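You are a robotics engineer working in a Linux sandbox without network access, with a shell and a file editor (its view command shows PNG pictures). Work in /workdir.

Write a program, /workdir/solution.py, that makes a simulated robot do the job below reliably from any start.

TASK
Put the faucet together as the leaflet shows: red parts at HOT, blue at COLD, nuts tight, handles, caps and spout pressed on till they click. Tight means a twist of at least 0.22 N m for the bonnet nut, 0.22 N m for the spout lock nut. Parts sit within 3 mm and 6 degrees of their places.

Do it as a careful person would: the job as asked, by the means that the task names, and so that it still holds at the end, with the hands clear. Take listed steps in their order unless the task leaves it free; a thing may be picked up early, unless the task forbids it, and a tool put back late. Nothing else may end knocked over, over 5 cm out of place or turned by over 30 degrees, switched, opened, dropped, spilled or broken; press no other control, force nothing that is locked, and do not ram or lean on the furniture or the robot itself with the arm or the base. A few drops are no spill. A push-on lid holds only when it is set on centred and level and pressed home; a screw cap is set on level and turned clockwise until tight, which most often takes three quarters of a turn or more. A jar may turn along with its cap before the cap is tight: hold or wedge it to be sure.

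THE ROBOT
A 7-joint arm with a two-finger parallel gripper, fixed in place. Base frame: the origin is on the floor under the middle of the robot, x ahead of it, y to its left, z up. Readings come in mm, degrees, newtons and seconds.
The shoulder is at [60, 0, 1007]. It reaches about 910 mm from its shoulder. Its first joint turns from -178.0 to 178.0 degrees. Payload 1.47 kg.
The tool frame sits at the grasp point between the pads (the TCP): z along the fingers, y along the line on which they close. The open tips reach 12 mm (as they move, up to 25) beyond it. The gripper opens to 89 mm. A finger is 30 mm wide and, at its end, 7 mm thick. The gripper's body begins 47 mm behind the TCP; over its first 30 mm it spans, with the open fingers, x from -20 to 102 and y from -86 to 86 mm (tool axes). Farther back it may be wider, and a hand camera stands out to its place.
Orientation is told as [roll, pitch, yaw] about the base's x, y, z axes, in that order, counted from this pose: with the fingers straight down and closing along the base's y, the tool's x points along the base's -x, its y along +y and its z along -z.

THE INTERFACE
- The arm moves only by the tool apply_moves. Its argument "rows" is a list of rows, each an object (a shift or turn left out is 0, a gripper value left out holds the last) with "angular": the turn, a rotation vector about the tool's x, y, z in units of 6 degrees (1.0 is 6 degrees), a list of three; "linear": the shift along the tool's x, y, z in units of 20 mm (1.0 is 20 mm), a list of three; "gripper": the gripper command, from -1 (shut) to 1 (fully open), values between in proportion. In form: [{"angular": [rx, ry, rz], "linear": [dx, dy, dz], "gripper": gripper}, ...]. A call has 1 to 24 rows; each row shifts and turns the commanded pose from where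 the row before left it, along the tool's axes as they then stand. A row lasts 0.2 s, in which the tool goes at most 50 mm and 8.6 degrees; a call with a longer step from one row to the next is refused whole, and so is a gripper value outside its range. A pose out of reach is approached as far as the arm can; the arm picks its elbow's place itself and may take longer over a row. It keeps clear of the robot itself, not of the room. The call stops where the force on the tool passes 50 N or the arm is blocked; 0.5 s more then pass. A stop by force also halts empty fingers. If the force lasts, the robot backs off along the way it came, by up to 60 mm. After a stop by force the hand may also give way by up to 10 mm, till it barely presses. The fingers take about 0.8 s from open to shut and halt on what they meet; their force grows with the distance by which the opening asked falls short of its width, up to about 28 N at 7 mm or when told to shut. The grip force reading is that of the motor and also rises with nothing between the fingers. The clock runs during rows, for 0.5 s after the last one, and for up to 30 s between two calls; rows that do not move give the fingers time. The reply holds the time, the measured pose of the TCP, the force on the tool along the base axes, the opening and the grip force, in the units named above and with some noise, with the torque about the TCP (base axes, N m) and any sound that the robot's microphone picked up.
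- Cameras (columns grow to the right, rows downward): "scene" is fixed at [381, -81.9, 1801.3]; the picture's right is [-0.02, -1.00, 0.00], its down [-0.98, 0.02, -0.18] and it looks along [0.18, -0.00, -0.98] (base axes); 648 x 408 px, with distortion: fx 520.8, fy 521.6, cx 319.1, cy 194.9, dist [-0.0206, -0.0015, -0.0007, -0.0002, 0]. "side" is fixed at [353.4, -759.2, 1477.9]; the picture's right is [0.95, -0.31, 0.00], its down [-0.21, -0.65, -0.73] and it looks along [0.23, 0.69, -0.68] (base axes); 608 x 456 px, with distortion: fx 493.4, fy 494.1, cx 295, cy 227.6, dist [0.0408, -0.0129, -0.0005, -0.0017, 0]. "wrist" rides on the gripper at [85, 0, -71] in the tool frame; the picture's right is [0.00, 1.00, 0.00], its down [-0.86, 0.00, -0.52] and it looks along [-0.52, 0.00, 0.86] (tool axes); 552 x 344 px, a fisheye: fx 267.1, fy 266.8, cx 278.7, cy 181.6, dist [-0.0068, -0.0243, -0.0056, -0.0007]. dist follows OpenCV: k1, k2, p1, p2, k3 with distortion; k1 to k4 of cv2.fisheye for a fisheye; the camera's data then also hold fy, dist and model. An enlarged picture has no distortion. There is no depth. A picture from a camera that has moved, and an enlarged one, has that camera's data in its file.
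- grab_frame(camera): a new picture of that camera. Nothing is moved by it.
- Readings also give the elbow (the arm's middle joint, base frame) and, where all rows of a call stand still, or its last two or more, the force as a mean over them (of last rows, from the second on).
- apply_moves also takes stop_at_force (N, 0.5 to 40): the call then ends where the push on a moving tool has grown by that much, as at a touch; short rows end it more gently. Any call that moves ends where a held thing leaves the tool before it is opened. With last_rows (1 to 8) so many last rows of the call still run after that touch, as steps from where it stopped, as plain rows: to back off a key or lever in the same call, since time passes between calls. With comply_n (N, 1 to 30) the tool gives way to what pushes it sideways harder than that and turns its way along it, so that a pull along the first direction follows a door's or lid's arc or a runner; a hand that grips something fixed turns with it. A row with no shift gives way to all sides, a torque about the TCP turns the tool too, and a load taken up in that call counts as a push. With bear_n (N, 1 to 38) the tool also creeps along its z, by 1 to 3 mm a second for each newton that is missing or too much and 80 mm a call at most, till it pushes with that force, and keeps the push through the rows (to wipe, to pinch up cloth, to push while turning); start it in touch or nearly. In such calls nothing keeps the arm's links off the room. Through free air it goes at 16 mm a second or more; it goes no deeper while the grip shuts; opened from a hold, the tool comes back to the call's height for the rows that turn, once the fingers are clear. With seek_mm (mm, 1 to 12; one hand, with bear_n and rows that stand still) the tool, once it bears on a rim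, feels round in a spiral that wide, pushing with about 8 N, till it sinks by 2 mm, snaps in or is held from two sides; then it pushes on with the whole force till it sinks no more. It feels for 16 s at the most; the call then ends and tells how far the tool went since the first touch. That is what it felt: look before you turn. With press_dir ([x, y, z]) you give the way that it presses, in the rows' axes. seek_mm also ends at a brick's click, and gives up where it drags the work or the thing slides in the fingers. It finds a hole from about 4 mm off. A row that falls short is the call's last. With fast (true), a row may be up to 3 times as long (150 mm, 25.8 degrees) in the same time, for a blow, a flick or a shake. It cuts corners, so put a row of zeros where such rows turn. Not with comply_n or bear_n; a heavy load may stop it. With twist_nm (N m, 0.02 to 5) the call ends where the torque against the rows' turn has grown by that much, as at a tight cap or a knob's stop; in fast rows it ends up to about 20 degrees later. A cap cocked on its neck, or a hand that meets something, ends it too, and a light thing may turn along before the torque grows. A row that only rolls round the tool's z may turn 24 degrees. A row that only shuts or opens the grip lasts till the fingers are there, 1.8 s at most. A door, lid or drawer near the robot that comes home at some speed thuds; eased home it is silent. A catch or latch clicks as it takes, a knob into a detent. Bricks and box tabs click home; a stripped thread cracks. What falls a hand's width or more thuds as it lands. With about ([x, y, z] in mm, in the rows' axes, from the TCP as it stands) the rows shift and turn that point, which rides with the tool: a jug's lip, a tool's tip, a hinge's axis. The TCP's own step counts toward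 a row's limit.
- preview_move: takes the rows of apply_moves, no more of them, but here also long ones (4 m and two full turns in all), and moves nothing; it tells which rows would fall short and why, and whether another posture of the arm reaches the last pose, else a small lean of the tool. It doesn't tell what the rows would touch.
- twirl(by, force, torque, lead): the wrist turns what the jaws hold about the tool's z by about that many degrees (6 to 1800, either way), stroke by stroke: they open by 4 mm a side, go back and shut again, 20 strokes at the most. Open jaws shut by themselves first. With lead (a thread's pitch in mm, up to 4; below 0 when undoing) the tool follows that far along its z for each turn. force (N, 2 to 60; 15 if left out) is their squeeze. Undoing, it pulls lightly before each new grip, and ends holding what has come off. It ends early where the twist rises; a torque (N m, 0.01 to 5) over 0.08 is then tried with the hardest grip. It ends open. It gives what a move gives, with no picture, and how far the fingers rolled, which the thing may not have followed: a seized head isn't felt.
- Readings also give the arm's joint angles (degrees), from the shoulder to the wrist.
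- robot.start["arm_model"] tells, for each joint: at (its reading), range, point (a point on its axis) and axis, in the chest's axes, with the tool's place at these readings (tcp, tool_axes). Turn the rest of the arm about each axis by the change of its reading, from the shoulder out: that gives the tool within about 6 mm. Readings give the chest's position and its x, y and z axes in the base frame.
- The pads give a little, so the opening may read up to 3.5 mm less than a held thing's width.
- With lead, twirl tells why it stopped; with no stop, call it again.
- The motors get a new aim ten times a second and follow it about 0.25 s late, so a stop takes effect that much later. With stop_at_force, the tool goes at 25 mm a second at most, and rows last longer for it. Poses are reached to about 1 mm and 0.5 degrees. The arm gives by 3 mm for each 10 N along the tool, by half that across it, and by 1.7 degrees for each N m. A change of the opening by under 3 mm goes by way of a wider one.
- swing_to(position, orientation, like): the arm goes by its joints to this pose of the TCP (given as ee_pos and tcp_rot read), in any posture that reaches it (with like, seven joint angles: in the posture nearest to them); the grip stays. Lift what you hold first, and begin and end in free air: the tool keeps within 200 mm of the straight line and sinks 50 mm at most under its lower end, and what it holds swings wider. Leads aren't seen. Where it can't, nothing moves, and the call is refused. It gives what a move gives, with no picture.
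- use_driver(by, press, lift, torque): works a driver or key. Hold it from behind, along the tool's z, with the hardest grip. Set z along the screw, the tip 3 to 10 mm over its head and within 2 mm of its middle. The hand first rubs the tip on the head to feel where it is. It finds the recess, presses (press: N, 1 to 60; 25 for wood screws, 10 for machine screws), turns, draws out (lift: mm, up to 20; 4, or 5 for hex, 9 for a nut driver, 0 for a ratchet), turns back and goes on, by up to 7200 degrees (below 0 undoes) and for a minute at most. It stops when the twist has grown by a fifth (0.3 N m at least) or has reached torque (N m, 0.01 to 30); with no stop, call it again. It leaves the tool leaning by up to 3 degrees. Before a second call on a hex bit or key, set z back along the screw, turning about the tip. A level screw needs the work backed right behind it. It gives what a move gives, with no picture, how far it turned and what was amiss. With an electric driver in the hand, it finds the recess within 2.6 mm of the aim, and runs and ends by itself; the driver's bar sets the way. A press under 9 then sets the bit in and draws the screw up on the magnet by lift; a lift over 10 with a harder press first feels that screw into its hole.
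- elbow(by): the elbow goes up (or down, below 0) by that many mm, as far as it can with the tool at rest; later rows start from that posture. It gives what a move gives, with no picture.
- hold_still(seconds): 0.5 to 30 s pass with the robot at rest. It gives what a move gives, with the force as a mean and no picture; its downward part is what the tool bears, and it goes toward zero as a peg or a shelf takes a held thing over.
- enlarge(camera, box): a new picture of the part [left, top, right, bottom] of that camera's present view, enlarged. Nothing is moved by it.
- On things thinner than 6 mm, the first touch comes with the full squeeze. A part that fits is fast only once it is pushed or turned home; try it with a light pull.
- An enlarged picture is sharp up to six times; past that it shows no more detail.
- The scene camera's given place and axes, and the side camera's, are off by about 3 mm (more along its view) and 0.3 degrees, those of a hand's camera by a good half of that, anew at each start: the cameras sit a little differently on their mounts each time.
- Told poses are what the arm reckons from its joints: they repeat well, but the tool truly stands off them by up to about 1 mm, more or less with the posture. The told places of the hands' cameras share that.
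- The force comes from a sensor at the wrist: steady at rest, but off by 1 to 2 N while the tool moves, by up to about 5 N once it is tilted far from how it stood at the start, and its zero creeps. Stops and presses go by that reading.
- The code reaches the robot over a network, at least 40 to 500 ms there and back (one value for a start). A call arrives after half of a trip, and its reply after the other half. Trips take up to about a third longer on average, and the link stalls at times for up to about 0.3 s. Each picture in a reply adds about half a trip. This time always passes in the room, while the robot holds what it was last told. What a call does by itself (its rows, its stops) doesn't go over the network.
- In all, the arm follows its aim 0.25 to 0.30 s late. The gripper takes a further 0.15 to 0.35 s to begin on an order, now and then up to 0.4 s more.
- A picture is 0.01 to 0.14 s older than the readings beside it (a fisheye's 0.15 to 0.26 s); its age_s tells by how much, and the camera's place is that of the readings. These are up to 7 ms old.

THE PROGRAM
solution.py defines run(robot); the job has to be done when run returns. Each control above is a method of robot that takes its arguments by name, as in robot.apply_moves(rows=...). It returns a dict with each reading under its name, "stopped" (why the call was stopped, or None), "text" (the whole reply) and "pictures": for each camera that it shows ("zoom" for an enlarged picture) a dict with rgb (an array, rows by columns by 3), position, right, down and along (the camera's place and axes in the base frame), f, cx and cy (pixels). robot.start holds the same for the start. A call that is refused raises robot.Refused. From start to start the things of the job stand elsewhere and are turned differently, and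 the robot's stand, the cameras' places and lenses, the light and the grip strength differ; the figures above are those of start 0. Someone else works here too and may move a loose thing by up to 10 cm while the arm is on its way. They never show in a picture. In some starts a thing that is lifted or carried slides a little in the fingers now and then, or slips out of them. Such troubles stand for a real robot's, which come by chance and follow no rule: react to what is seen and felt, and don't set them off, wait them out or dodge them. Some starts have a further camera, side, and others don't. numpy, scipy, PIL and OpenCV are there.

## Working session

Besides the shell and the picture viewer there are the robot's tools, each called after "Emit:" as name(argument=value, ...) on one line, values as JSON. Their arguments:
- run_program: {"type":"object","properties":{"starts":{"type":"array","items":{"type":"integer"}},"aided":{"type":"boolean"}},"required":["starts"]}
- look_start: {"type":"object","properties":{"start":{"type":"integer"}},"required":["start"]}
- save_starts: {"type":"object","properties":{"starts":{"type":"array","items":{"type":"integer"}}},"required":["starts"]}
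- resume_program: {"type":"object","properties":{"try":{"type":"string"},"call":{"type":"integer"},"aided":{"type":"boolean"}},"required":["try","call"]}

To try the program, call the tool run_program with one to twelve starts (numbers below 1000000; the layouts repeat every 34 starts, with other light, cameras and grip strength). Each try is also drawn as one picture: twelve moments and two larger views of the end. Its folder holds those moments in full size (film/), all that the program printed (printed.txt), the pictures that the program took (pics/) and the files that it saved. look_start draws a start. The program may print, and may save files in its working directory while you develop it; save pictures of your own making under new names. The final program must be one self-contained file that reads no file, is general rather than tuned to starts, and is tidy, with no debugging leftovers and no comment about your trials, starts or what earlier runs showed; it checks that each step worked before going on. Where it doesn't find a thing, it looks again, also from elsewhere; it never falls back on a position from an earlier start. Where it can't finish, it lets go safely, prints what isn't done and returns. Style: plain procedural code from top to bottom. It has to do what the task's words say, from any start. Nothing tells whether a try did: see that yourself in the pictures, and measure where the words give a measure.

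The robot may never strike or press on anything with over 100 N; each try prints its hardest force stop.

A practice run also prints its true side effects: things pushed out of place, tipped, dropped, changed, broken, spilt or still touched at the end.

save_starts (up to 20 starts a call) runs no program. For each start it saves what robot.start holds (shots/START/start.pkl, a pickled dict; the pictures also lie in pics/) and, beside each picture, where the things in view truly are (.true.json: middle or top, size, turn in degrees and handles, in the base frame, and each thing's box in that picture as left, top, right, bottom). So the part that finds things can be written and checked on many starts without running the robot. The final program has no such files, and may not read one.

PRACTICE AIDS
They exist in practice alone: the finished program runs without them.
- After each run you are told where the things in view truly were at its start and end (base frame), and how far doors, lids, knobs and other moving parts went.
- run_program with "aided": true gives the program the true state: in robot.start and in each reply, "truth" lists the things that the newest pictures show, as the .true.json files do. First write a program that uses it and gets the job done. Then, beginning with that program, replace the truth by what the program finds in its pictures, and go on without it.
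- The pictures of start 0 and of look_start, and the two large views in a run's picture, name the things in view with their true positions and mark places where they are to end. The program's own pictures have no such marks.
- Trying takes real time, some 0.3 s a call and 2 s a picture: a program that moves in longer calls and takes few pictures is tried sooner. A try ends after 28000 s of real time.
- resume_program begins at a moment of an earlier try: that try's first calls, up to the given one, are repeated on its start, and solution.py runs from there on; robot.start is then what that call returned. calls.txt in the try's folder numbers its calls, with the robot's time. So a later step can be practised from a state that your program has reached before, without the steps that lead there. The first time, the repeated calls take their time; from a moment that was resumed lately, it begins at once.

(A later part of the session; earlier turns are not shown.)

Emit:
run_program(starts=[8,9,10,11,13,14,15,16], aided=true)

```text
start 8: the program ran to its end; ended at 1594 s after 669 calls; force stops 0; side effects: none; picture: runs/035_start8/film.png
truly, at the start (base frame, mm): base ring middle [508.0, 211.0, 744.0], turned 44.0 degrees; base ring middle [351.0, 426.0, 744.0], turned -117.0 degrees; base ring middle [686.0, -60.0, 744.0], turned 167.0 degrees; red cartridge middle [291.0, 367.0, 771.0], turned -104.0 degrees; tall trim bell middle [575.0, 637.0, 757.0], turned 112.0 degrees; blue cartridge middle [329.0, 309.0, 771.0], turned -19.0 degrees; tall trim bell middle [745.0, 35.0, 757.0], turned 2.0 degrees; low spout collar middle [628.0, 37.0, 751.0], turned 127.0 degrees; lift rod middle [491.0, 534.0, 805.0], turned -45.0 degrees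; bonnet nut middle [401.0, 295.0, 751.0], turned -22.0 degrees; cross handle middle [436.0, 381.0, 753.0], turned 164.0 degrees; red index cap middle [470.0, 280.0, 747.0], turned -159.0 degrees; bonnet nut middle [554.0, 163.0, 751.0], turned -35.0 degrees; cross handle middle [678.0, 127.0, 753.0], turned 73.0 degrees; blue index cap middle [623.0, 179.0, 747.0], turned -77.0 degrees; spout lock nut middle [502.0, 326.0, 746.0], turned 76.0 degrees
truly, at the end (base frame, mm): base ring middle [554.0, 386.0, 802.0], turned 57.0 degrees; base ring middle [626.0, 315.0, 802.0], turned -143.0 degrees; base ring middle [698.0, 242.0, 802.0], turned -169.0 degrees; red cartridge middle [553.0, 386.0, 829.0], turned -78.0 degrees; tall trim bell middle [553.0, 386.0, 823.0], turned 102.0 degrees; blue cartridge middle [698.0, 244.0, 829.0], turned -47.0 degrees; tall trim bell middle [697.0, 244.0, 823.0], turned 25.0 degrees; low spout collar middle [625.0, 315.0, 817.0], turned 156.0 degrees; lift rod middle [653.0, 343.0, 813.0], turned -136.0 degrees; bonnet nut middle [554.0, 387.0, 823.0], turned -45.0 degrees; cross handle middle [554.0, 387.0, 859.0], turned 135.0 degrees; red index cap middle [554.0, 387.0, 874.0], turned -156.0 degrees; bonnet nut middle [698.0, 243.0, 823.0], turned -51.0 degrees; cross handle middle [698.0, 243.0, 859.0], turned 44.0 degrees; blue index cap middle [698.0, 243.0, 874.0], turned -72.0 degrees; spout lock nut middle [626.0, 315.0, 812.0], turned 41.0 degrees
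red cartridge at HOT: the arm was stopped on its way
bell at COLD: the arm was stopped on its way
rod in its hole: the arm was stopped on its way
rod in its hole: the arm was stopped on its way
spout on the middle post: the arm was stopped on its way
spout on the middle post: there is no room to take the spout
spout on the middle post: there is no room to take the spout
spout on the middle post: there is no room to take the spout
spout on the middle post: there is no room to take the spout
spout on the middle post: there is no room to take the spout
Not done: spout on the middle post

start 9: the program ran to its end; ended at 1135 s after 460 calls; force stops 0; side effects: none; picture: runs/035_start9/film.png
truly, at the start (base frame, mm): base ring middle [484.0, 377.0, 744.0], turned -70.0 degrees; base ring middle [515.0, 202.0, 744.0], turned 71.0 degrees; base ring middle [743.0, 66.0, 744.0], turned -148.0 degrees; red cartridge middle [453.0, 572.0, 771.0], turned -102.0 degrees; tall trim bell middle [317.0, 406.0, 757.0], turned 120.0 degrees; blue cartridge middle [570.0, 337.0, 771.0], turned 126.0 degrees; tall trim bell middle [651.0, 94.0, 757.0], turned 169.0 degrees; low spout collar middle [632.0, 246.0, 751.0], turned 26.0 degrees; lift rod middle [527.0, 569.0, 805.0], turned -45.0 degrees; bonnet nut middle [386.0, 320.0, 751.0], turned 142.0 degrees; cross handle middle [421.0, 429.0, 753.0], turned -137.0 degrees; red index cap middle [427.0, 347.0, 747.0], turned -47.0 degrees; bonnet nut middle [580.0, 127.0, 751.0], turned -149.0 degrees; cross handle middle [714.0, 156.0, 753.0], turned -62.0 degrees; blue index cap middle [683.0, 212.0, 747.0], turned 23.0 degrees; spout lock nut middle [541.0, 288.0, 746.0], turned -109.0 degrees
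truly, at the end (base frame, mm): base ring middle [590.0, 422.0, 802.0], turned -75.0 degrees; base ring middle [661.0, 351.0, 802.0], turned 77.0 degrees; base ring middle [733.0, 278.0, 802.0], turned -132.0 degrees; red cartridge middle [589.0, 421.0, 829.0], turned -117.0 degrees; tall trim bell middle [590.0, 422.0, 823.0], turned 101.0 degrees; blue cartridge middle [733.0, 278.0, 829.0], turned -57.0 degrees; tall trim bell middle [733.0, 279.0, 823.0], turned 55.0 degrees; low spout collar middle [661.0, 349.0, 817.0], turned 34.0 degrees; lift rod middle [687.0, 377.0, 813.0], turned -65.0 degrees; bonnet nut middle [589.0, 422.0, 823.0], turned 124.0 degrees; cross handle middle [589.0, 422.0, 859.0], turned -135.0 degrees; red index cap middle [589.0, 422.0, 874.0], turned -52.0 degrees; bonnet nut middle [733.0, 278.0, 823.0], turned 19.0 degrees; cross handle middle [733.0, 278.0, 859.0], turned -45.0 degrees; blue index cap middle [733.0, 278.0, 874.0], turned 26.0 degrees; spout lock nut middle [661.0, 350.0, 812.0], turned -116.0 degrees
blue cartridge at COLD: the arm was stopped on its way
bonnet nut at COLD: the arm was stopped on its way
The faucet is put together.

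start 10: the program ran to its end; ended at 1306 s after 482 calls; force stops 0; side effects: none; picture: runs/035_start10/film.png
truly, at the start (base frame, mm): base ring middle [322.0, 264.0, 744.0], turned -45.0 degrees; base ring middle [459.0, 120.0, 744.0], turned -45.0 degrees; base ring middle [711.0, 13.0, 744.0], turned 32.0 degrees; red cartridge middle [264.0, 293.0, 771.0], turned 178.0 degrees; tall trim bell middle [238.0, 350.0, 757.0], turned 35.0 degrees; blue cartridge middle [417.0, 534.0, 771.0], turned -55.0 degrees; tall trim bell middle [611.0, -3.0, 757.0], turned -26.0 degrees; low spout collar middle [532.0, 167.0, 751.0], turned -120.0 degrees; lift rod middle [456.0, 499.0, 805.0], turned -45.0 degrees; bonnet nut middle [370.0, 195.0, 751.0], turned -106.0 degrees; cross handle middle [387.0, 319.0, 753.0], turned 43.0 degrees; red index cap middle [441.0, 246.0, 747.0], turned -9.0 degrees; bonnet nut middle [512.0, 59.0, 751.0], turned 177.0 degrees; cross handle middle [653.0, 76.0, 753.0], turned -60.0 degrees; blue index cap middle [612.0, 130.0, 747.0], turned 65.0 degrees; spout lock nut middle [476.0, 206.0, 746.0], turned -43.0 degrees
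truly, at the end (base frame, mm): base ring middle [518.0, 352.0, 802.0], turned -53.0 degrees; base ring middle [591.0, 279.0, 802.0], turned -33.0 degrees; base ring middle [662.0, 207.0, 802.0], turned 48.0 degrees; red cartridge middle [519.0, 351.0, 829.0], turned 161.0 degrees; tall trim bell middle [519.0, 351.0, 823.0], turned 9.0 degrees; blue cartridge middle [662.0, 208.0, 829.0], turned -93.0 degrees; tall trim bell middle [663.0, 207.0, 823.0], turned -6.0 degrees; low spout collar middle [590.0, 279.0, 817.0], turned -119.0 degrees; lift rod middle [456.0, 499.0, 805.0], turned -45.0 degrees; bonnet nut middle [519.0, 351.0, 823.0], turned -121.0 degrees; cross handle middle [519.0, 351.0, 859.0], turned 44.0 degrees; red index cap middle [505.0, 274.0, 748.0], turned 32.0 degrees; bonnet nut middle [662.0, 208.0, 823.0], turned 170.0 degrees; cross handle middle [662.0, 208.0, 859.0], turned 47.0 degrees; blue index cap middle [612.0, 130.0, 747.0], turned 65.0 degrees; spout lock nut middle [590.0, 279.0, 812.0], turned -54.0 degrees
bonnet nut at COLD: the arm was stopped on its way
collar on the middle post: the arm was stopped on its way
handle at COLD: the arm was stopped on its way
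red cap at HOT: the arm was stopped on its way
red cap at HOT: there is no room to take the cap
red cap at HOT: there is no room to take the cap
red cap at HOT: there is no room to take the cap
red cap at HOT: there is no room to take the cap
red cap at HOT: there is no room to take the cap
Not done: red cap at HOT; blue cap at COLD; rod in its hole; spout on the middle post

start 11: the program ran to its end; ended at 1660 s after 543 calls; force stops 0; side effects: none; picture: runs/035_start11/film.png
truly, at the start (base frame, mm): base ring middle [240.0, 261.0, 744.0], turned -39.0 degrees; base ring middle [358.0, 125.0, 744.0], turned -97.0 degrees; base ring middle [634.0, 23.0, 744.0], turned 133.0 degrees; red cartridge middle [332.0, 301.0, 771.0], turned -173.0 degrees; tall trim bell middle [178.0, 319.0, 757.0], turned -151.0 degrees; blue cartridge middle [249.0, 445.0, 771.0], turned 164.0 degrees; tall trim bell middle [486.0, 5.0, 757.0], turned -40.0 degrees; low spout collar middle [472.0, 178.0, 751.0], turned -52.0 degrees; lift rod middle [385.0, 499.0, 805.0], turned -45.0 degrees; bonnet nut middle [342.0, 221.0, 751.0], turned -61.0 degrees; cross handle middle [282.0, 360.0, 753.0], turned -119.0 degrees; red index cap middle [364.0, 329.0, 747.0], turned -10.0 degrees; bonnet nut middle [441.0, 83.0, 751.0], turned 95.0 degrees; cross handle middle [564.0, 70.0, 753.0], turned -48.0 degrees; blue index cap middle [520.0, 122.0, 747.0], turned -95.0 degrees; spout lock nut middle [406.0, 269.0, 746.0], turned -54.0 degrees
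truly, at the end (base frame, mm): base ring middle [448.0, 352.0, 802.0], turned -53.0 degrees; base ring middle [520.0, 280.0, 802.0], turned -89.0 degrees; base ring middle [592.0, 208.0, 802.0], turned 152.0 degrees; red cartridge middle [448.0, 351.0, 829.0], turned -178.0 degrees; tall trim bell middle [448.0, 352.0, 823.0], turned 152.0 degrees; blue cartridge middle [591.0, 208.0, 829.0], turned 119.0 degrees; tall trim bell middle [533.0, 99.0, 768.0], turned -32.0 degrees; low spout collar middle [472.0, 178.0, 751.0], turned -52.0 degrees; lift rod middle [385.0, 499.0, 805.0], turned -45.0 degrees; bonnet nut middle [448.0, 351.0, 823.0], turned -80.0 degrees; cross handle middle [282.0, 360.0, 753.0], turned -119.0 degrees; red index cap middle [364.0, 329.0, 747.0], turned -10.0 degrees; bonnet nut middle [592.0, 208.0, 823.0], turned 78.0 degrees; cross handle middle [564.0, 70.0, 753.0], turned -49.0 degrees; blue index cap middle [520.0, 122.0, 747.0], turned -95.0 degrees; spout lock nut middle [520.0, 279.0, 812.0], turned -74.0 degrees
bell at HOT: the bell is not where it was
bell at COLD: the arm was stopped on its way
bell at COLD: the bell was not found
bell at COLD: the arm was stopped on its way
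bell at COLD: the bell was not found
bell at COLD: the arm was stopped on its way
bell at COLD: the bell was not found
Not done: bell at COLD; collar on the middle post; handle at HOT; handle at COLD; red cap at HOT; blue cap at COLD; rod in its hole; spout on the middle post

start 13: the program ran to its end; ended at 1569 s after 650 calls; force stops 0; side effects: none; picture: runs/035_start13/film.png
truly, at the start (base frame, mm): base ring middle [294.0, 242.0, 744.0], turned -59.0 degrees; base ring middle [441.0, 181.0, 744.0], turned 21.0 degrees; base ring middle [576.0, -16.0, 744.0], turned 178.0 degrees; red cartridge middle [396.0, 280.0, 771.0], turned 57.0 degrees; tall trim bell middle [405.0, 433.0, 757.0], turned -54.0 degrees; blue cartridge middle [326.0, 372.0, 771.0], turned 111.0 degrees; tall trim bell middle [517.0, 46.0, 757.0], turned 54.0 degrees; low spout collar middle [509.0, 227.0, 751.0], turned -42.0 degrees; lift rod middle [421.0, 534.0, 805.0], turned -45.0 degrees; bonnet nut middle [372.0, 217.0, 751.0], turned 30.0 degrees; cross handle middle [264.0, 410.0, 753.0], turned -58.0 degrees; red index cap middle [426.0, 338.0, 747.0], turned -148.0 degrees; bonnet nut middle [475.0, 110.0, 751.0], turned -44.0 degrees; cross handle middle [573.0, 107.0, 753.0], turned -53.0 degrees; blue index cap middle [523.0, 141.0, 747.0], turned -111.0 degrees; spout lock nut middle [454.0, 267.0, 746.0], turned -45.0 degrees
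truly, at the end (base frame, mm): base ring middle [555.0, 315.0, 802.0], turned -73.0 degrees; base ring middle [483.0, 387.0, 802.0], turned 37.0 degrees; base ring middle [626.0, 243.0, 802.0], turned -152.0 degrees; red cartridge middle [484.0, 387.0, 829.0], turned 60.0 degrees; tall trim bell middle [483.0, 386.0, 823.0], turned -70.0 degrees; blue cartridge middle [626.0, 243.0, 829.0], turned 80.0 degrees; tall trim bell middle [626.0, 243.0, 823.0], turned 72.0 degrees; low spout collar middle [556.0, 315.0, 817.0], turned -38.0 degrees; lift rod middle [582.0, 341.0, 813.0], turned -68.0 degrees; bonnet nut middle [483.0, 387.0, 823.0], turned 21.0 degrees; cross handle middle [483.0, 387.0, 859.0], turned -45.0 degrees; red index cap middle [483.0, 387.0, 874.0], turned -136.0 degrees; bonnet nut middle [627.0, 243.0, 823.0], turned -55.0 degrees; cross handle middle [627.0, 243.0, 859.0], turned -43.0 degrees; blue index cap middle [627.0, 243.0, 874.0], turned -106.0 degrees; spout lock nut middle [555.0, 315.0, 812.0], turned -59.0 degrees
ring at COLD: the ring is not in the fingers
lock nut on the middle post: the arm was stopped on its way
bell at HOT: the bell did not go on
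red cap at HOT: the arm was stopped on its way
spout on the middle post: the arm was stopped on its way
spout on the middle post: the spout is not in the fingers
spout on the middle post: no place to look from
spout on the middle post: no place to look from
spout on the middle post: no place to look from
spout on the middle post: no place to look from
Not done: spout on the middle post

start 14: the program ran to its end; ended at 2153 s after 814 calls; force stops 0; side effects: none; picture: runs/035_start14/film.png
truly, at the start (base frame, mm): base ring middle [288.0, 369.0, 744.0], turned -114.0 degrees; base ring middle [433.0, 135.0, 744.0], turned 86.0 degrees; base ring middle [680.0, 174.0, 744.0], turned -55.0 degrees; red cartridge middle [382.0, 324.0, 771.0], turned -151.0 degrees; tall trim bell middle [466.0, 600.0, 757.0], turned 35.0 degrees; blue cartridge middle [247.0, 426.0, 771.0], turned 17.0 degrees; tall trim bell middle [619.0, 15.0, 757.0], turned 80.0 degrees; low spout collar middle [513.0, 206.0, 751.0], turned -36.0 degrees; lift rod middle [421.0, 534.0, 805.0], turned -45.0 degrees; bonnet nut middle [366.0, 241.0, 751.0], turned 104.0 degrees; cross handle middle [390.0, 416.0, 753.0], turned 132.0 degrees; red index cap middle [470.0, 312.0, 747.0], turned -132.0 degrees; bonnet nut middle [511.0, 46.0, 751.0], turned -111.0 degrees; cross handle middle [600.0, 123.0, 753.0], turned -62.0 degrees; blue index cap middle [576.0, 186.0, 747.0], turned 120.0 degrees; spout lock nut middle [439.0, 269.0, 746.0], turned -50.0 degrees
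truly, at the end (base frame, mm): base ring middle [482.0, 387.0, 802.0], turned -130.0 degrees; base ring middle [627.0, 243.0, 802.0], turned 91.0 degrees; base ring middle [556.0, 315.0, 802.0], turned -37.0 degrees; red cartridge middle [483.0, 386.0, 829.0], turned 146.0 degrees; tall trim bell middle [483.0, 386.0, 823.0], turned 25.0 degrees; blue cartridge middle [627.0, 243.0, 829.0], turned -26.0 degrees; tall trim bell middle [627.0, 242.0, 823.0], turned 101.0 degrees; low spout collar middle [555.0, 314.0, 817.0], turned -27.0 degrees; lift rod middle [581.0, 342.0, 813.0], turned -66.0 degrees; bonnet nut middle [483.0, 387.0, 823.0], turned 98.0 degrees; cross handle middle [483.0, 387.0, 859.0], turned 135.0 degrees; red index cap middle [483.0, 387.0, 874.0], turned -40.0 degrees; bonnet nut middle [627.0, 243.0, 823.0], turned -114.0 degrees; cross handle middle [627.0, 243.0, 859.0], turned -45.0 degrees; blue index cap middle [627.0, 243.0, 874.0], turned 124.0 degrees; spout lock nut middle [555.0, 315.0, 812.0], turned -65.0 degrees
red cartridge at HOT: the arm was stopped on its way
red cartridge at HOT: the arm was stopped on its way
bonnet nut at HOT: the arm was stopped on its way
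handle at COLD: the arm was stopped on its way
red cap at HOT: the arm was stopped on its way
rod in its hole: the arm was stopped on its way
spout on the middle post: the arm was stopped on its way
spout on the middle post: something is in the way of the spout
spout on the middle post: something is in the way of the spout
spout on the middle post: the spout is not where it was
spout on the middle post: something is in the way of the spout
spout on the middle post: the spout did not go on
putting it back: no room to put the spout on
Not done: spout on the middle post

start 15: the program ran to its end; ended at 323 s after 170 calls; force stops 0; side effects: none; picture: runs/035_start15/film.png
truly, at the start (base frame, mm): base ring middle [354.0, 179.0, 744.0], turned -38.0 degrees; base ring middle [446.0, 112.0, 744.0], turned -62.0 degrees; base ring middle [723.0, -65.0, 744.0], turned -97.0 degrees; red cartridge middle [511.0, 559.0, 771.0], turned -24.0 degrees; tall trim bell middle [325.0, 340.0, 757.0], turned -87.0 degrees; blue cartridge middle [562.0, 229.0, 771.0], turned 11.0 degrees; tall trim bell middle [615.0, -18.0, 757.0], turned -177.0 degrees; low spout collar middle [481.0, 363.0, 751.0], turned 12.0 degrees; lift rod middle [491.0, 463.0, 805.0], turned -45.0 degrees; bonnet nut middle [434.0, 216.0, 751.0], turned -39.0 degrees; cross handle middle [407.0, 302.0, 753.0], turned -34.0 degrees; red index cap middle [487.0, 275.0, 747.0], turned 59.0 degrees; bonnet nut middle [548.0, 38.0, 751.0], turned -157.0 degrees; cross handle middle [693.0, 29.0, 753.0], turned -55.0 degrees; blue index cap middle [616.0, 120.0, 747.0], turned -100.0 degrees; spout lock nut middle [493.0, 179.0, 746.0], turned -167.0 degrees
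truly, at the end (base frame, mm): base ring middle [625.0, 244.0, 802.0], turned -47.0 degrees; base ring middle [554.0, 316.0, 802.0], turned -45.0 degrees; base ring middle [697.0, 172.0, 802.0], turned -76.0 degrees; red cartridge middle [470.0, 279.0, 749.0], turned 138.0 degrees; tall trim bell middle [325.0, 340.0, 757.0], turned -87.0 degrees; blue cartridge middle [562.0, 229.0, 771.0], turned 11.0 degrees; tall trim bell middle [615.0, -18.0, 757.0], turned -177.0 degrees; low spout collar middle [481.0, 363.0, 751.0], turned 12.0 degrees; lift rod middle [491.0, 463.0, 805.0], turned -45.0 degrees; bonnet nut middle [434.0, 216.0, 751.0], turned -39.0 degrees; cross handle middle [405.0, 301.0, 753.0], turned -35.0 degrees; red index cap middle [490.0, 271.0, 747.0], turned 63.0 degrees; bonnet nut middle [548.0, 38.0, 751.0], turned -157.0 degrees; cross handle middle [693.0, 29.0, 753.0], turned -55.0 degrees; blue index cap middle [616.0, 120.0, 747.0], turned -100.0 degrees; spout lock nut middle [493.0, 179.0, 746.0], turned -167.0 degrees
red cartridge at HOT: the arm was stopped on its way
red cartridge at HOT: there is no room to take the cartridge
red cartridge at HOT: there is no room to take the cartridge
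red cartridge at HOT: there is no room to take the cartridge
red cartridge at HOT: there is no room to take the cartridge
red cartridge at HOT: there is no room to take the cartridge
Not done: red cartridge at HOT; blue cartridge at COLD; bonnet nut at HOT; bonnet nut at COLD; lock nut on the middle post; bell at HOT; bell at COLD; collar on the middle post; handle at HOT; handle at COLD; red cap at HOT; blue cap at COLD; rod in its hole; spout on the middle post

start 16: the program ran to its end; ended at 1529 s after 623 calls; force stops 0; side effects: none; picture: runs/035_start16/film.png
truly, at the start (base frame, mm): base ring middle [348.0, 421.0, 744.0], turned 97.0 degrees; base ring middle [375.0, 300.0, 744.0], turned 72.0 degrees; base ring middle [720.0, 132.0, 744.0], turned -43.0 degrees; red cartridge middle [373.0, 636.0, 771.0], turned 7.0 degrees; tall trim bell middle [287.0, 497.0, 757.0], turned 13.0 degrees; blue cartridge middle [446.0, 544.0, 771.0], turned 178.0 degrees; tall trim bell middle [551.0, 184.0, 757.0], turned -72.0 degrees; low spout collar middle [538.0, 309.0, 751.0], turned -49.0 degrees; lift rod middle [456.0, 640.0, 805.0], turned -45.0 degrees; bonnet nut middle [429.0, 357.0, 751.0], turned -34.0 degrees; cross handle middle [409.0, 494.0, 753.0], turned -42.0 degrees; red index cap middle [457.0, 420.0, 747.0], turned 64.0 degrees; bonnet nut middle [503.0, 243.0, 751.0], turned 160.0 degrees; cross handle middle [655.0, 206.0, 753.0], turned 139.0 degrees; blue index cap middle [591.0, 269.0, 747.0], turned -148.0 degrees; spout lock nut middle [502.0, 380.0, 746.0], turned -53.0 degrees
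truly, at the end (base frame, mm): base ring middle [519.0, 493.0, 802.0], turned 88.0 degrees; base ring middle [590.0, 421.0, 802.0], turned 52.0 degrees; base ring middle [663.0, 349.0, 802.0], turned -24.0 degrees; red cartridge middle [519.0, 493.0, 829.0], turned -83.0 degrees; tall trim bell middle [518.0, 493.0, 823.0], turned -4.0 degrees; blue cartridge middle [663.0, 348.0, 829.0], turned 154.0 degrees; tall trim bell middle [663.0, 349.0, 823.0], turned -61.0 degrees; low spout collar middle [590.0, 421.0, 817.0], turned -43.0 degrees; lift rod middle [456.0, 640.0, 805.0], turned -45.0 degrees; bonnet nut middle [519.0, 493.0, 823.0], turned -46.0 degrees; cross handle middle [662.0, 349.0, 859.0], turned -135.0 degrees; red index cap middle [480.0, 607.0, 748.0], turned 31.0 degrees; bonnet nut middle [662.0, 349.0, 823.0], turned 144.0 degrees; cross handle middle [519.0, 493.0, 859.0], turned 135.0 degrees; blue index cap middle [591.0, 269.0, 747.0], turned -148.0 degrees; spout lock nut middle [590.0, 421.0, 812.0], turned -81.0 degrees
red cartridge at HOT: the arm was stopped on its way
red cartridge at HOT: the arm was stopped on its way
lock nut on the middle post: the arm was stopped on its way
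bell at COLD: the arm was stopped on its way
handle at HOT: the arm was stopped on its way
handle at COLD: the arm was stopped on its way
red cap at HOT: the arm was stopped on its way
red cap at HOT: there is no room to take the cap
red cap at HOT: there is no room to take the cap
red cap at HOT: there is no room to take the cap
red cap at HOT: there is no room to take the cap
red cap at HOT: there is no room to take the cap
Not done: red cap at HOT; blue cap at COLD; rod in its hole; spout on the middle post
```

```bash
cd /workdir; python3 - <<'E'
import glob,re
seen=set()
for f in sorted(glob.glob('runs/*/log.txt')):
    pick=None
    for l in open(f):
        if ' pick ' in l: pick=l
        if 'picked' in l: tp=l.split()[0]
        if '~' in l and re.search('left the|slipped|lost|leaves',l):
            t=l.split()[0]
            m=re.search(r'pick (\D+) \[(.*?)\] pose \[(.*?)\]',pick or '')
            print(f.split('/')[1],int(t)-int(tp),m and m.group(1),m and re.sub(' +',' ',m.group(3)),'->',re.sub(' +',' ',l.split('pose')[-1].strip()), 'THUD' if 'thud' in l else '')
E
grep -h '~' runs/033_start40/log.txt | grep -i 'left\|slip' | head -2 | cut -c1-250
```

```text
019_start0 30 bonnet nut -181.7 115.1 769.7 0. 0.  -> [-180.7 114.4 824. 0. -0.1] 
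019_start13 2 bell -216.1 -164.3 777.6 -30. 0.  -> [ -79.9 -122.9 908.3 -18.6 0.2] THUD
020_start13 2 bonnet nut -200.7 -89. 769.7 -30. 0.  -> [-112.1 -91.4 793.2 -26.2 -0.2] 
020_start13 3 bonnet nut -165.3 -63.1 769.7 -30. 0.  -> [-87. -94.8 815.6 -28.6 0.3] 
020_start13 2 bell -23.3 189.4 777.6 75. 0.  -> [ 1.4 163.2 860.3 71.5 0.1] 
020_start13 3 handle -133.8 -159.8 768.8 -53.9 0.  -> [-56.4 -95.5 881.9 -48.4 0.4] 
025_start9 2 ring -207.2 -1.1 767.5 -90. -22.  -> [-208.1 -1. 777.6 -90.2 -22. ] 
031_start37 10 rod  61.5 249.9 872.5 -0. 0.  -> [-45.1 49.7 937.5 -15.6 0.2] 
031_start45 5 ring -100.1 -263.4 763.1 -30. 0.  -> [-144.4 -228.1 798.1 -25.6 0. ] 
033_start37 4 bell -214.9 -181.2 777.6 -45. 0.  -> [-140.5 -132.6 814.2 -37.3 -0. ] 
033_start40 4 cartridge -148.2 203.6 801.4 -0. 0.  -> [-74.6 122.2 828.3 -5.9 0.3] 
033_start40 3 lock nut -97. -40.3 766.7 0. 0.  -> [-71.3 -34.7 840.3 2.4 0.4] 
034_start6 4 lock nut -96.1 -40.4 766.7 0. 0.  -> [-43.9 -8.4 863. 5.7 -0.1] 
034_start6 5 collar -120. -129.1 771.6 -45. 0.  -> [-89.3 8.5 828.6 -33.8 0. ] 
035_start8 17 rod  57.4 248.3 875.3 -0. 12.  -> [-59. 46.7 943.9 -16.5 12. ] 
035_start9 6 bonnet nut -211. -101.1 772.5 -30. -12.  -> [-103.9 -109.7 808.5 -95.7 -12. ] 
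   148     ~ ['stopped in row 9: the held thing left the tool; the commanded pose is now the measured one'] F [-0.1  0.1  1.5] open 0.0 pose [-74.6 122.2 828.3  -5.9   0.3]
   545     ~ ['stopped in row 7: the held thing left the tool; the commanded pose is now the measured one'] F [-0.6  0.6  0. ] open 0.0 pose [-71.3 -34.7 840.3   2.4   0.4]
```

```bash
cd /workdir; f(){ grep -h 'DROP\| identify\|TRUE\|set down\|!!\| pick ' runs/035_start$1/log.txt | awk -v t=$2 '$1>=t' | sed -e 's/  */ /g' -e 's/| pose.*//' -e 's/identify [0-9]* \(.*\) mid \(.*\) facing.* score \(.*\) ->/id \1 \2 \3 ->/' -e 's/side \(.*\) slack.*depth/\1 depth/' -e 's/\(set down.*\) under.*/\1/' | cut -c1-150 | head -$3; }; for s in 8 10 11 13 14 15 16; do t=$(grep DROP runs/035_start$s/log.txt | tail -1 | awk '{print $1}'); echo "--- $s"; f $s $t 9; done
```

```text
--- 8
 1301 DROP spout [ 55. -249.9 794.2] lean 30.0
 1305 !! install Trouble the arm was stopped on its way 
 1370 id spout [-275.2 2.7 753.9] tilt 92 0.98 -> None 16s
 1370 TRUE low spout collar [ -2.4 1.1 817. ] tilt 0
 1387 id spout [ 43. -304.5 753.9] tilt 92 0.98 -> spout mid [ 49.3 -276.7 754.8] tilt 91 facing -162 under 740.0 score 0.49 16s
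 1387 TRUE base ring [ -2.6 -102.2 802. ] tilt 0
 1400 !! install Trouble there is no room to take the spout 
 1428 id spout [ 48. -295.4 753.9] tilt 92 0.97 -> None 13s
 1428 TRUE base ring [ -2.6 -102.2 802. ] tilt 0
--- 10
 1165 DROP cap [-80.5 64.4 807.7] lean 54.0
 1169 !! install Trouble the arm was stopped on its way 
 1221 id red cap [-64.4 55.3 747. ] tilt 0 0.90 -> red cap mid [-64.5 57.8 748.1] tilt 45 facing -86 under 740.0 score 0.78 9s
 1221 TRUE red index cap [-62.7 56.2 748. ] tilt 45
 1221 !! install Trouble there is no room to take the cap 
 1242 !! install Trouble there is no room to take the cap 
 1262 !! install Trouble there is no room to take the cap 
 1282 !! install Trouble there is no room to take the cap 
 1302 !! install Trouble there is no room to take the cap 
--- 11
 824 DROP bell [-132.1 -144.2 787. ] lean 41.0
 829 !! install Trouble the arm was stopped on its way 
 889 id bell [-37.1 98.3 822.2] tilt 97 0.47 -> None 10s
 889 TRUE red cartridge [ -1.3 101. 829. ] tilt 0
 938 id bell [-274.1 44.7 764.2] tilt 97 0.96 -> None 11s
 938 TRUE low spout collar [-106. -38.7 751. ] tilt 0
 961 id bell [-273.8 -30.4 764.2] tilt 97 0.93 -> None 11s
 961 TRUE low spout collar [-106. -38.7 751. ] tilt 0
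 982 id bell [ 59.6 341.7 764.2] tilt 97 0.92 -> None 12s
--- 13
 1304 DROP spout [ -73.5 -158.3 750.8] lean 24.0
 1307 !! install Trouble the arm was stopped on its way 
 1369 id spout [-274.1 6.6 753.9] tilt 92 0.98 -> None 16s
 1369 TRUE base ring [ 1.2 -1.1 802. ] tilt 0
 1392 id spout [-129.2 -125.8 753.9] tilt 92 0.97 -> spout mid [-144.1 -145. 754.5] tilt 94 facing 117 under 740.0 score 0.58 18s
 1392 TRUE base ring [ 0.8 -102.2 802. ] tilt 0
 1392 pick spout [ -76.2 -180.6 760.1] pose [ -96.7 -141.4 768.5 -63.4 61. ] -11 depth 21 hold (28, 46, 0) next None
 1428 !! lower Trouble the spout is not in the fingers 
--- 14
 1633 DROP spout [ -74.3 -115.8 751.9] lean 24.0
 1638 !! install Trouble the arm was stopped on its way 
 1716 id spout [-274.5 16.7 753.9] tilt 92 0.97 -> None 17s
 1716 TRUE low spout collar [ 1.2 -0.5 817. ] tilt 0
 1744 id spout [-110.3 -161. 753.9] tilt 92 0.97 -> spout mid [ -88.7 -132.6 754.5] tilt 93 facing -149 under 740.1 score 0.54 20s
 1744 TRUE tall trim bell [ 0.8 -102.3 823. ] tilt 0
 1744 pick spout [ -12.1 -138.3 757.4] pose [ -62.3 -169.3 769. 31.4 61. ] -6 depth 7 hold (28, 46, 0) next None
 1761 !! take Trouble something is in the way of the spout 
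 1802 id spout [-105.2 -161.8 753.9] tilt 92 0.97 -> spout mid [ -87.8 -132.9 754.9] tilt 92 facing -149 under 740.0 score 0.54 15s
--- 15
 155 DROP cartridge [-27.8 162.1 773.3] lean 55.0
 159 !! install Trouble the arm was stopped on its way 
 213 id red cartridge [-80.1 106.5 771. ] tilt 0 0.57 -> None 10s
 213 TRUE red index cap [-77.1 116.7 747. ] tilt 0
 234 id red cartridge [-81.4 138.9 749. ] tilt 90 0.93 -> red cartridge mid [-86.1 134.6 749.2] tilt 90 facing -178 under 740.0 score 0.68 11s
 234 TRUE red cartridge [-85.6 136.5 749. ] tilt 90
 234 !! install Trouble there is no room to take the cartridge 
 256 !! install Trouble there is no room to take the cartridge 
 276 !! install Trouble there is no room to take the cartridge 
--- 16
 1397 DROP cap [-23. 106.5 891.1] lean 40.0
 1401 !! install Trouble the arm was stopped on its way 
 1445 id red cap [ 54.9 208.6 747. ] tilt 0 0.93 -> red cap mid [ 54.8 208. 747. ] tilt 0 facing -1 under 740.0 score 0.62 8s
 1445 TRUE red index cap [ 53.9 208.1 748. ] tilt 45
 1445 !! install Trouble there is no room to take the cap 
 1466 !! install Trouble there is no room to take the cap 
 1485 !! install Trouble there is no room to take the cap 
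 1505 !! install Trouble there is no room to take the cap 
 1524 !! install Trouble there is no room to take the cap 
```

```bash
cd /workdir; wc -l src/*.py; cat src/a_base.py src/b_space.py
```

```text
  153 src/a_base.py
  199 src/b_space.py
  282 src/c_see.py
  177 src/d_parts.py
  264 src/da_find.py
   35 src/db_steps.py
  185 src/e_grasp.py
  390 src/f_handle.py
   39 src/g_run.py
 1724 total
"""Puts the widespread faucet together as its leaflet shows.

Lengths are in mm and angles in degrees. Once the deck is found, places are told in its
frame: the origin is on the floor under the middle post, x points to the leaflet, y to the
HOT side and z up. A pose of the hand is [x, y, z, heading, lean]: the TCP, the direction
in which the hand's camera stands out, and how far the fingers point that way.
"""
from collections import Counter
from itertools import product
from types import SimpleNamespace

import cv2
import numpy as np
from scipy.ndimage import maximum_filter1d, uniform_filter1d
from scipy.optimize import least_squares
from scipy.sparse import csr_matrix
from scipy.sparse.csgraph import dijkstra
from scipy.spatial import cKDTree
from scipy.spatial.transform import Rotation

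TABLE = 740.0
DECK = 798.0
HOT, MIDDLE, COLD, ROD_HOLE = (0.0, 101.6), (0.0, 0.0), (0.0, -101.6), (38.0, 0.0)
FINGERS_DOWN = np.diag([-1.0, 1.0, -1.0])
UP = np.array([0.0, 0.0, 1.0])
WIDE_OPEN = 88.8

# What is known at the moment: the robot's readings, the deck's place and the parts.
S = SimpleNamespace()


class Trouble(Exception):
    """A step did not work."""


# ---------------------------------------------------------------- frames and robot calls

def about(axis, angle):
    return Rotation.from_euler(axis, angle, degrees=True).as_matrix()


def unit(vector):
    return vector / (np.linalg.norm(vector, axis=-1, keepdims=True) + 1e-12)


def wrap(angle, period=360):
    return (angle + period / 2) % period - period / 2


def bearing(vector):
    return np.degrees(np.arctan2(vector[1], vector[0]))


def hand_axes(heading, lean):
    return about("z", heading + 180) @ FINGERS_DOWN @ about("y", lean)


def outward(place):
    """The direction from the shoulder to a place."""
    return bearing(place[:2] - S.shoulder[:2])


def make_pose(tcp, heading, lean):
    return np.r_[tcp, outward(tcp) + wrap(heading - outward(tcp)), lean]


def shifted(pose, shift):
    return pose + np.r_[shift, 0, 0]


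def note(reply):
    S.reply = reply
    S.opening = reply["opening"]
    S.shoulder = S.frame.T @ (np.add(reply["chest position"], [60, 0, 0]) - S.origin)
    S.tcp = S.frame.T @ (reply["ee_pos"] - S.origin)
    S.axes = S.frame.T @ about("xyz", reply["tcp_rot"]) @ FINGERS_DOWN
    S.force = S.frame.T @ reply["ft_force"]
    S.pose = make_pose(S.tcp, bearing(S.axes[:, 1]) + 90, np.degrees(np.arcsin(S.axes[2, 0])))
    S.clicked = S.clicked or "snap" in reply["text"] or "click" in reply["text"]
    return reply


def move_frame(place, turn):
    """Puts the frame's origin at a place of the present frame and turns it."""
    S.origin = S.origin + S.frame @ [place[0], place[1], 0]
    S.frame = S.frame @ about("z", turn)
    note(S.reply)


def send(rows, **options):
    """Runs rows; True if they all ran."""
    for first in range(0, len(rows), 24):
        reply = note(S.robot.apply_moves(rows=rows[first:first + 24], **options))
        if reply["stopped"] or "out of reach" in reply["text"]:
            return False
    return True


def grip_value(opening):
    return float(np.clip(2 * opening / WIDE_OPEN - 1, -1, 1))


def set_grip(opening):
    send([{"gripper": grip_value(opening)}])


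def nudge(shift, **options):
    """Shifts the hand by a few mm, however it is turned."""
    return send([{"linear": (S.axes.T @ shift / 20).tolist()}, {}, {}], **options)


def steps_between(start, end, pace):
    count = max(np.linalg.norm(end[:3] - start[:3]) / pace, np.linalg.norm(end[3:] - start[3:]) / 6.5)
    return np.linspace(start, end, int(count) + 2)[1:]


def rows_through(poses, widest_turn):
    rows, tcp, axes = [], S.tcp, S.axes
    for pose in poses:
        turn = Rotation.from_matrix(axes.T @ hand_axes(*pose[3:])).as_rotvec(degrees=True)
        turn *= min(1, widest_turn / (np.linalg.norm(turn) + 1e-9))
        rows.append({"linear": (axes.T @ (pose[:3] - tcp) / 20).tolist(), "angular": (turn / 6).tolist()})
        tcp, axes = pose[:3], axes @ Rotation.from_rotvec(turn, degrees=True).as_matrix()
    return rows


def follow(poses, pace=35.0, rest=1, opening=None, **options):
    """Moves the hand through these poses, `pace` mm a row; True if nothing stopped it."""
    steps = np.vstack([steps_between(a, b, pace) for a, b in zip([S.pose, *poses], poses)])
    rows = rows_through(steps, 8.5) + [{} for _ in range(rest)]
    if opening is not None:
        rows[0]["gripper"] = grip_value(opening)
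    return send(rows, **options)


def can_follow(poses):
    """Whether the arm gets through these poses from the posture that it is in."""
    some = [poses[k] for k in np.unique(np.linspace(0, len(poses) - 1, 24).round().astype(int))]
    return "fall short" not in S.robot.preview_move(rows=rows_through(some, 180))["text"]


def swing(pose):
    """Goes to a pose in free air by the joints, with the elbow upright; False if there is no way."""
    tcp = S.origin + S.frame @ pose[:3]
    turn = Rotation.from_matrix(S.frame @ hand_axes(*pose[3:]) @ FINGERS_DOWN).as_euler("xyz", degrees=True)
    posture = [bearing(tcp - [60, 0, 0]), 0, 0, 100, 0, 70, outward(pose) - pose[3]]
    try:
        note(S.robot.swing_to(position=tcp.tolist(), orientation=turn.tolist(), like=[float(a) for a in posture]))
    except S.robot.Refused:
        return False
    return True


# ---------------------------------------------------------------- room to move

def block(x0, x1, y0, y1, top, bottom=TABLE):
    return [(x0 + x1) / 2, (y0 + y1) / 2, (x1 - x0) / 2, (y1 - y0) / 2, 0, bottom, top, 0]


def column(place, radius, top, bottom=TABLE):
    return [place[0], place[1], 0, 0, radius, bottom, top, 0]


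def solids_of(part):
    """A part as balls, or as columns and balls if it is upright."""
    drums, balls = ([], balls_of(part)) if part.axes[2, 2] < 0.98 else (KINDS[part.kind].drums, limbs_of(part))
    return [column(part.foot, radius, part.foot[2] + top, part.foot[2] + bottom) for radius, bottom, top in drums] + \
        [[x, y, 0, 0, 0, z, z, radius] for x, y, z, radius in balls]


def solids(without=(), over=0.0):
    """All that stands on the table and is higher than `over`."""
    found = [block(-45, 56, -160, 160, 750.5), block(-38, 54, -142, 142, 786), block(-42, 54, -142, 142, DECK, 784),
             column(HOT, 14, 822), column(COLD, 14, 822), column(MIDDLE, 14, 822), column(MIDDLE, 8.5, 858)]
    found += S.stands
    for part in S.loose + S.fitted:
        if not any(part is other for other in without):
            found += solids_of(part)
    found = np.array(found, np.float32)
    return found[found[:, 6] + found[:, 7] > over]


def sideways(x, y, things):
    """How far each place is from each solid's core, seen from above."""
    dx = np.abs(x[:, None] - things[:, 0]) - things[:, 2]
    dy = np.abs(y[:, None] - things[:, 1]) - things[:, 3]
    return np.hypot(np.maximum(dx, 0), np.maximum(dy, 0)) + np.minimum(np.maximum(dx, dy), 0) - things[:, 4]


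def distances(points, things):
    """How far each point is from the nearest of the solids and the leaflet."""
    x, y, z = np.asarray(points, np.float32).T
    nearest = np.maximum(np.maximum((87 - x) * 0.866 + (z - TABLE) * 0.5, np.abs(y) - 217), z - 1010)
    things = things[things[:, 6] > z.min() - 60]
    if len(things):
        side, above = sideways(x, y, things), np.maximum(z[:, None] - things[:, 6], things[:, 5] - z[:, None])
        apart = np.where((side > 0) & (above > 0), np.hypot(side, above), np.maximum(side, above)) - things[:, 7]
        nearest = np.minimum(nearest, apart.min(axis=1))
    return nearest


def tip_reach(opening):
    """How far the finger tips stand beyond the TCP."""
    return np.sqrt(55 ** 2 - (opening / 2 - 8) ** 2) - 29.5


def lattice(low, high, counts, radius):
    points = np.array(list(product(*[np.linspace(*span) for span in zip(low, high, counts)])))
    return np.c_[points, np.full(len(points), radius)]


def hand_balls(opening, trim=0.0):
    """The hand as balls [x, y, z, radius] in the tool's frame; they are generous unless trimmed."""
    tip, inner = tip_reach(opening), opening / 2
    elbow = np.interp(opening, [0, 31, 58, 89], [51, 66, 76, 86]) - 6
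    elbow_z = np.interp(opening, [0, 31, 58, 89], [-39, -46, -56, -68])
    finger = np.vstack([
        lattice([-16, inner, tip - 7], [16, inner + 7, tip], [7, 2, 2], 0),
        lattice([-16, inner, tip - 38], [16, inner + 13, tip - 7], [5, 2, 5], 0),
        np.linspace([0, inner + 10, tip - 46, 11], [0, elbow, elbow_z, 10], 6),
        np.linspace([0, elbow, elbow_z, 10], [0, 40, -100, 14], 5)])
    body = np.vstack([
        lattice([-14, -44, -54], [22, 44, -54], [4, 8, 1], 10),
        lattice([-14, -39, -105], [18, 39, -70], [2, 5, 3], 16),
        lattice([-49, -10, -114], [-40, 10, -88], [2, 3, 3], 11),
        np.linspace([0, 0, -130, 44], [0, 0, -280, 56], 6),
        np.linspace([35, 0, -125, 15], [85, 0, -92, 15], 5),
        [[92, 0, -80, 23]]])
    balls = np.vstack([finger, finger * [1, -1, 1, 1], body])
    return np.c_[balls[:, :3], np.maximum(balls[:, 3] - trim, 0)]


def room(pose, balls, things):
    """The least gap between the hand at a pose and the things about it."""
    points = pose[:3] + balls[:, :3] @ hand_axes(*pose[3:]).T
    return (distances(points, things) - balls[:, 3]).min()


def reachable(pose, leeway=0):
    """Whether the arm gets to a pose without stretching fully or winding up its wrist."""
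    along = hand_axes(*pose[3:])[:, 2]
    wrist = pose[:3] - 247 * along - S.shoulder
    ahead = wrist @ along
    span = np.hypot(ahead, np.linalg.norm(wrist - ahead * along) - 76)
    return span < 636 + leeway and np.hypot(*wrist[:2]) > 170 and abs(pose[3] - outward(pose)) < 160


def clear_height(pose, balls, things, gap):
    """How high the TCP must be for the hand to pass over all that is under it."""
    x, y, z = np.float32(balls[:, :3] @ hand_axes(*pose[3:]).T + [pose[0], pose[1], 0]).T
    radius = np.float32(balls[:, 3] + gap)
    over = (radius[:, None] + things[:, 7]) ** 2 - np.maximum(sideways(x, y, things), 0) ** 2
    heights = np.where(over > 0, things[:, 6] + np.sqrt(np.abs(over)), TABLE + radius[:, None]).max(axis=1)
    over = radius ** 2 - np.maximum(np.abs(y) - 217, 0) ** 2
    leaflet = np.minimum(TABLE + (x - 87) * 1.732 + np.sqrt(np.abs(over)), 1010) + np.sqrt(np.abs(over))
    return (np.maximum(heights, leaflet * (over > 0)) - z).max()


def cheapest_track(start, goal, least_height):
    """The poses on the way between two that stays lowest, and away from the table's edges."""
    low, high = np.minimum(start, goal)[:2] - [130, 90], np.maximum(start, goal)[:2] + [50, 90]
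    cells = np.vstack([start[:2], goal[:2], list(product(np.arange(low[0], high[0], 14), np.arange(low[1], high[1], 14)))])
    come, left = (np.linalg.norm(cells - pose[:2], axis=1)[:, None] for pose in (start, goal))
    poses = start + (goal - start) * come / (come + left + 1e-9)
    poses[:, :2] = cells
    poses[:, 2] = [least_height(pose) for pose in poses]
    near_edge, behind_deck = (cells[:, 0] < -205) | (np.abs(cells[:, 1]) > 285), cells[:, 0] > 40
    costs = 1 + ((poses[:, 2] - poses[:, 2].min()) / 14) ** 1.5 + 3 * near_edge + 30 * behind_deck
    costs += [1e4 * (not reachable(pose)) + 100 * (not reachable(shifted(pose, [6, 0, 30]))) for pose in poses]
    a, b = cKDTree(cells).query_pairs(21, output_type="ndarray").T
    links = csr_matrix(((np.linalg.norm(cells[a] - cells[b], axis=1) + 0.1) * (costs[a] + costs[b]), (a, b)), (len(cells),) * 2)
    towards, track = dijkstra(links, directed=False, indices=1, return_predecessors=True)[1], [0]
    while track[-1] != 1:
        track.append(towards[track[-1]])
    return [start, *uniform_filter1d(poses[track], 3, axis=0)[1:-1], goal]


def drawn_in(pose):
    return shifted(pose, about("z", outward(pose)) @ [-70, 0, 0])


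def plan_route(start, goal, opening):
    """Poses that lead to a goal over all that is in the way, or None; a held part is carried low, with room to sag."""
    openings = np.linspace(S.opening, opening, int(abs(opening - S.opening) / 30) + 2)
    balls, things = np.vstack([hand_balls(width) for width in openings[bool(S.held):]]), solids()
    if S.held:
        balls = np.vstack([balls, balls_of(S.held)])
    else:
        things = np.vstack([things, np.float32(block(-900, 900, -900, 900, TABLE + 58))])
    for gap, manner in product((10, 5), ("lowest", "drawn in") if S.held else ("straight", "drawn in", "lowest")):
        raised = things + np.float32([0, 0, 0, 0, 0, 0, 12 * (S.held is not None and gap == 10), 0])

        def least_height(pose):
            return max(clear_height(pose, balls, raised, gap), 0 if S.held else pose[2])

        track = [start, drawn_in(start), drawn_in(goal), goal] if manner == "drawn in" else [start, goal]
        if manner == "lowest":
            track = cheapest_track(start, goal, least_height)
        poses = np.vstack([start] + [steps_between(a, b, 22 if S.held else 36) for a, b in zip(track, track[1:])])
        between = [least_height((a + b) / 2) for a, b in zip(poses, poses[1:])]
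        poses[:, 2] = maximum_filter1d([least_height(pose) for pose in poses], 3)
        poses[:, 2] = np.max([poses[:, 2], between + [0], [0] + between], axis=0)
        poses[0, 2], poses[-1, 2] = max(poses[0, 2], start[2]), max(poses[-1, 2], goal[2])
        plumb = np.vstack([steps_between(start, poses[0], 10), steps_between(goal, poses[-1], 10)])
        if all(reachable(pose, 5) for pose in poses[len(poses) // 8:]) and \
                all(room(pose, balls, solids()) > min(room(start, balls, solids()) - 2, 0) for pose in plumb):
            route = [start, *poses, goal]
            return [b for a, b in zip(route, route[1:]) if np.abs(b - a).max() > 0.5] or [goal]
    return None


def travel(goal, opening=None):
    """Takes the hand to a pose; if it is stopped, the way that it came is its way out."""
    start, route = S.pose, plan_route(S.pose, goal, S.opening if opening is None else opening)
    if route is None:
        raise Trouble("no free way for the hand")
    if not follow(route, 22 if S.held else 37, 2, opening):
        passed = np.argmin([np.linalg.norm(pose - S.pose) for pose in route])
        S.way_out = [start, *route[:passed]][::-1][:4]
        raise Trouble("the arm was stopped on its way")


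def home():
    """A pose high over the front of the table."""
    return make_pose(np.array([-180, 0, 1070.0]), outward(np.zeros(3)), 0)


def can_travel(goal, opening, *then):
    """Whether there is a way to a goal, and on through further poses, that the arm can follow."""
    route = plan_route(S.pose, goal, opening)
    return route is not None and can_follow([*route, *then])


def upright():
    _, _, upper_arm, _, forearm, wrist, _ = S.reply["joint angles"]
    return abs(upper_arm) < 60 and abs(forearm) < 100 and wrist > 10


def right_posture():
    """Brings the arm back into its upright posture if its elbow has wandered or its wrist has flipped."""
    if upright():
        return
    for _ in range(2):
        for x, (turn, lean) in product((-180, -100), ((0, 0), (0, 55), (S.pose[3] - outward(S.pose), S.pose[4]), (60, 30), (-60, 30))):
            place = np.array([x, np.clip(S.pose[1], -120, 120), 1060])
            pose = make_pose(place, outward(place) + turn, lean)
            if can_travel(pose, S.opening):
                travel(pose)
                if swing(home()) or (swing(pose) and swing(home())):
                    return
        note(S.robot.elbow(by=300))
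    raise Trouble("the arm could not be brought upright")
```

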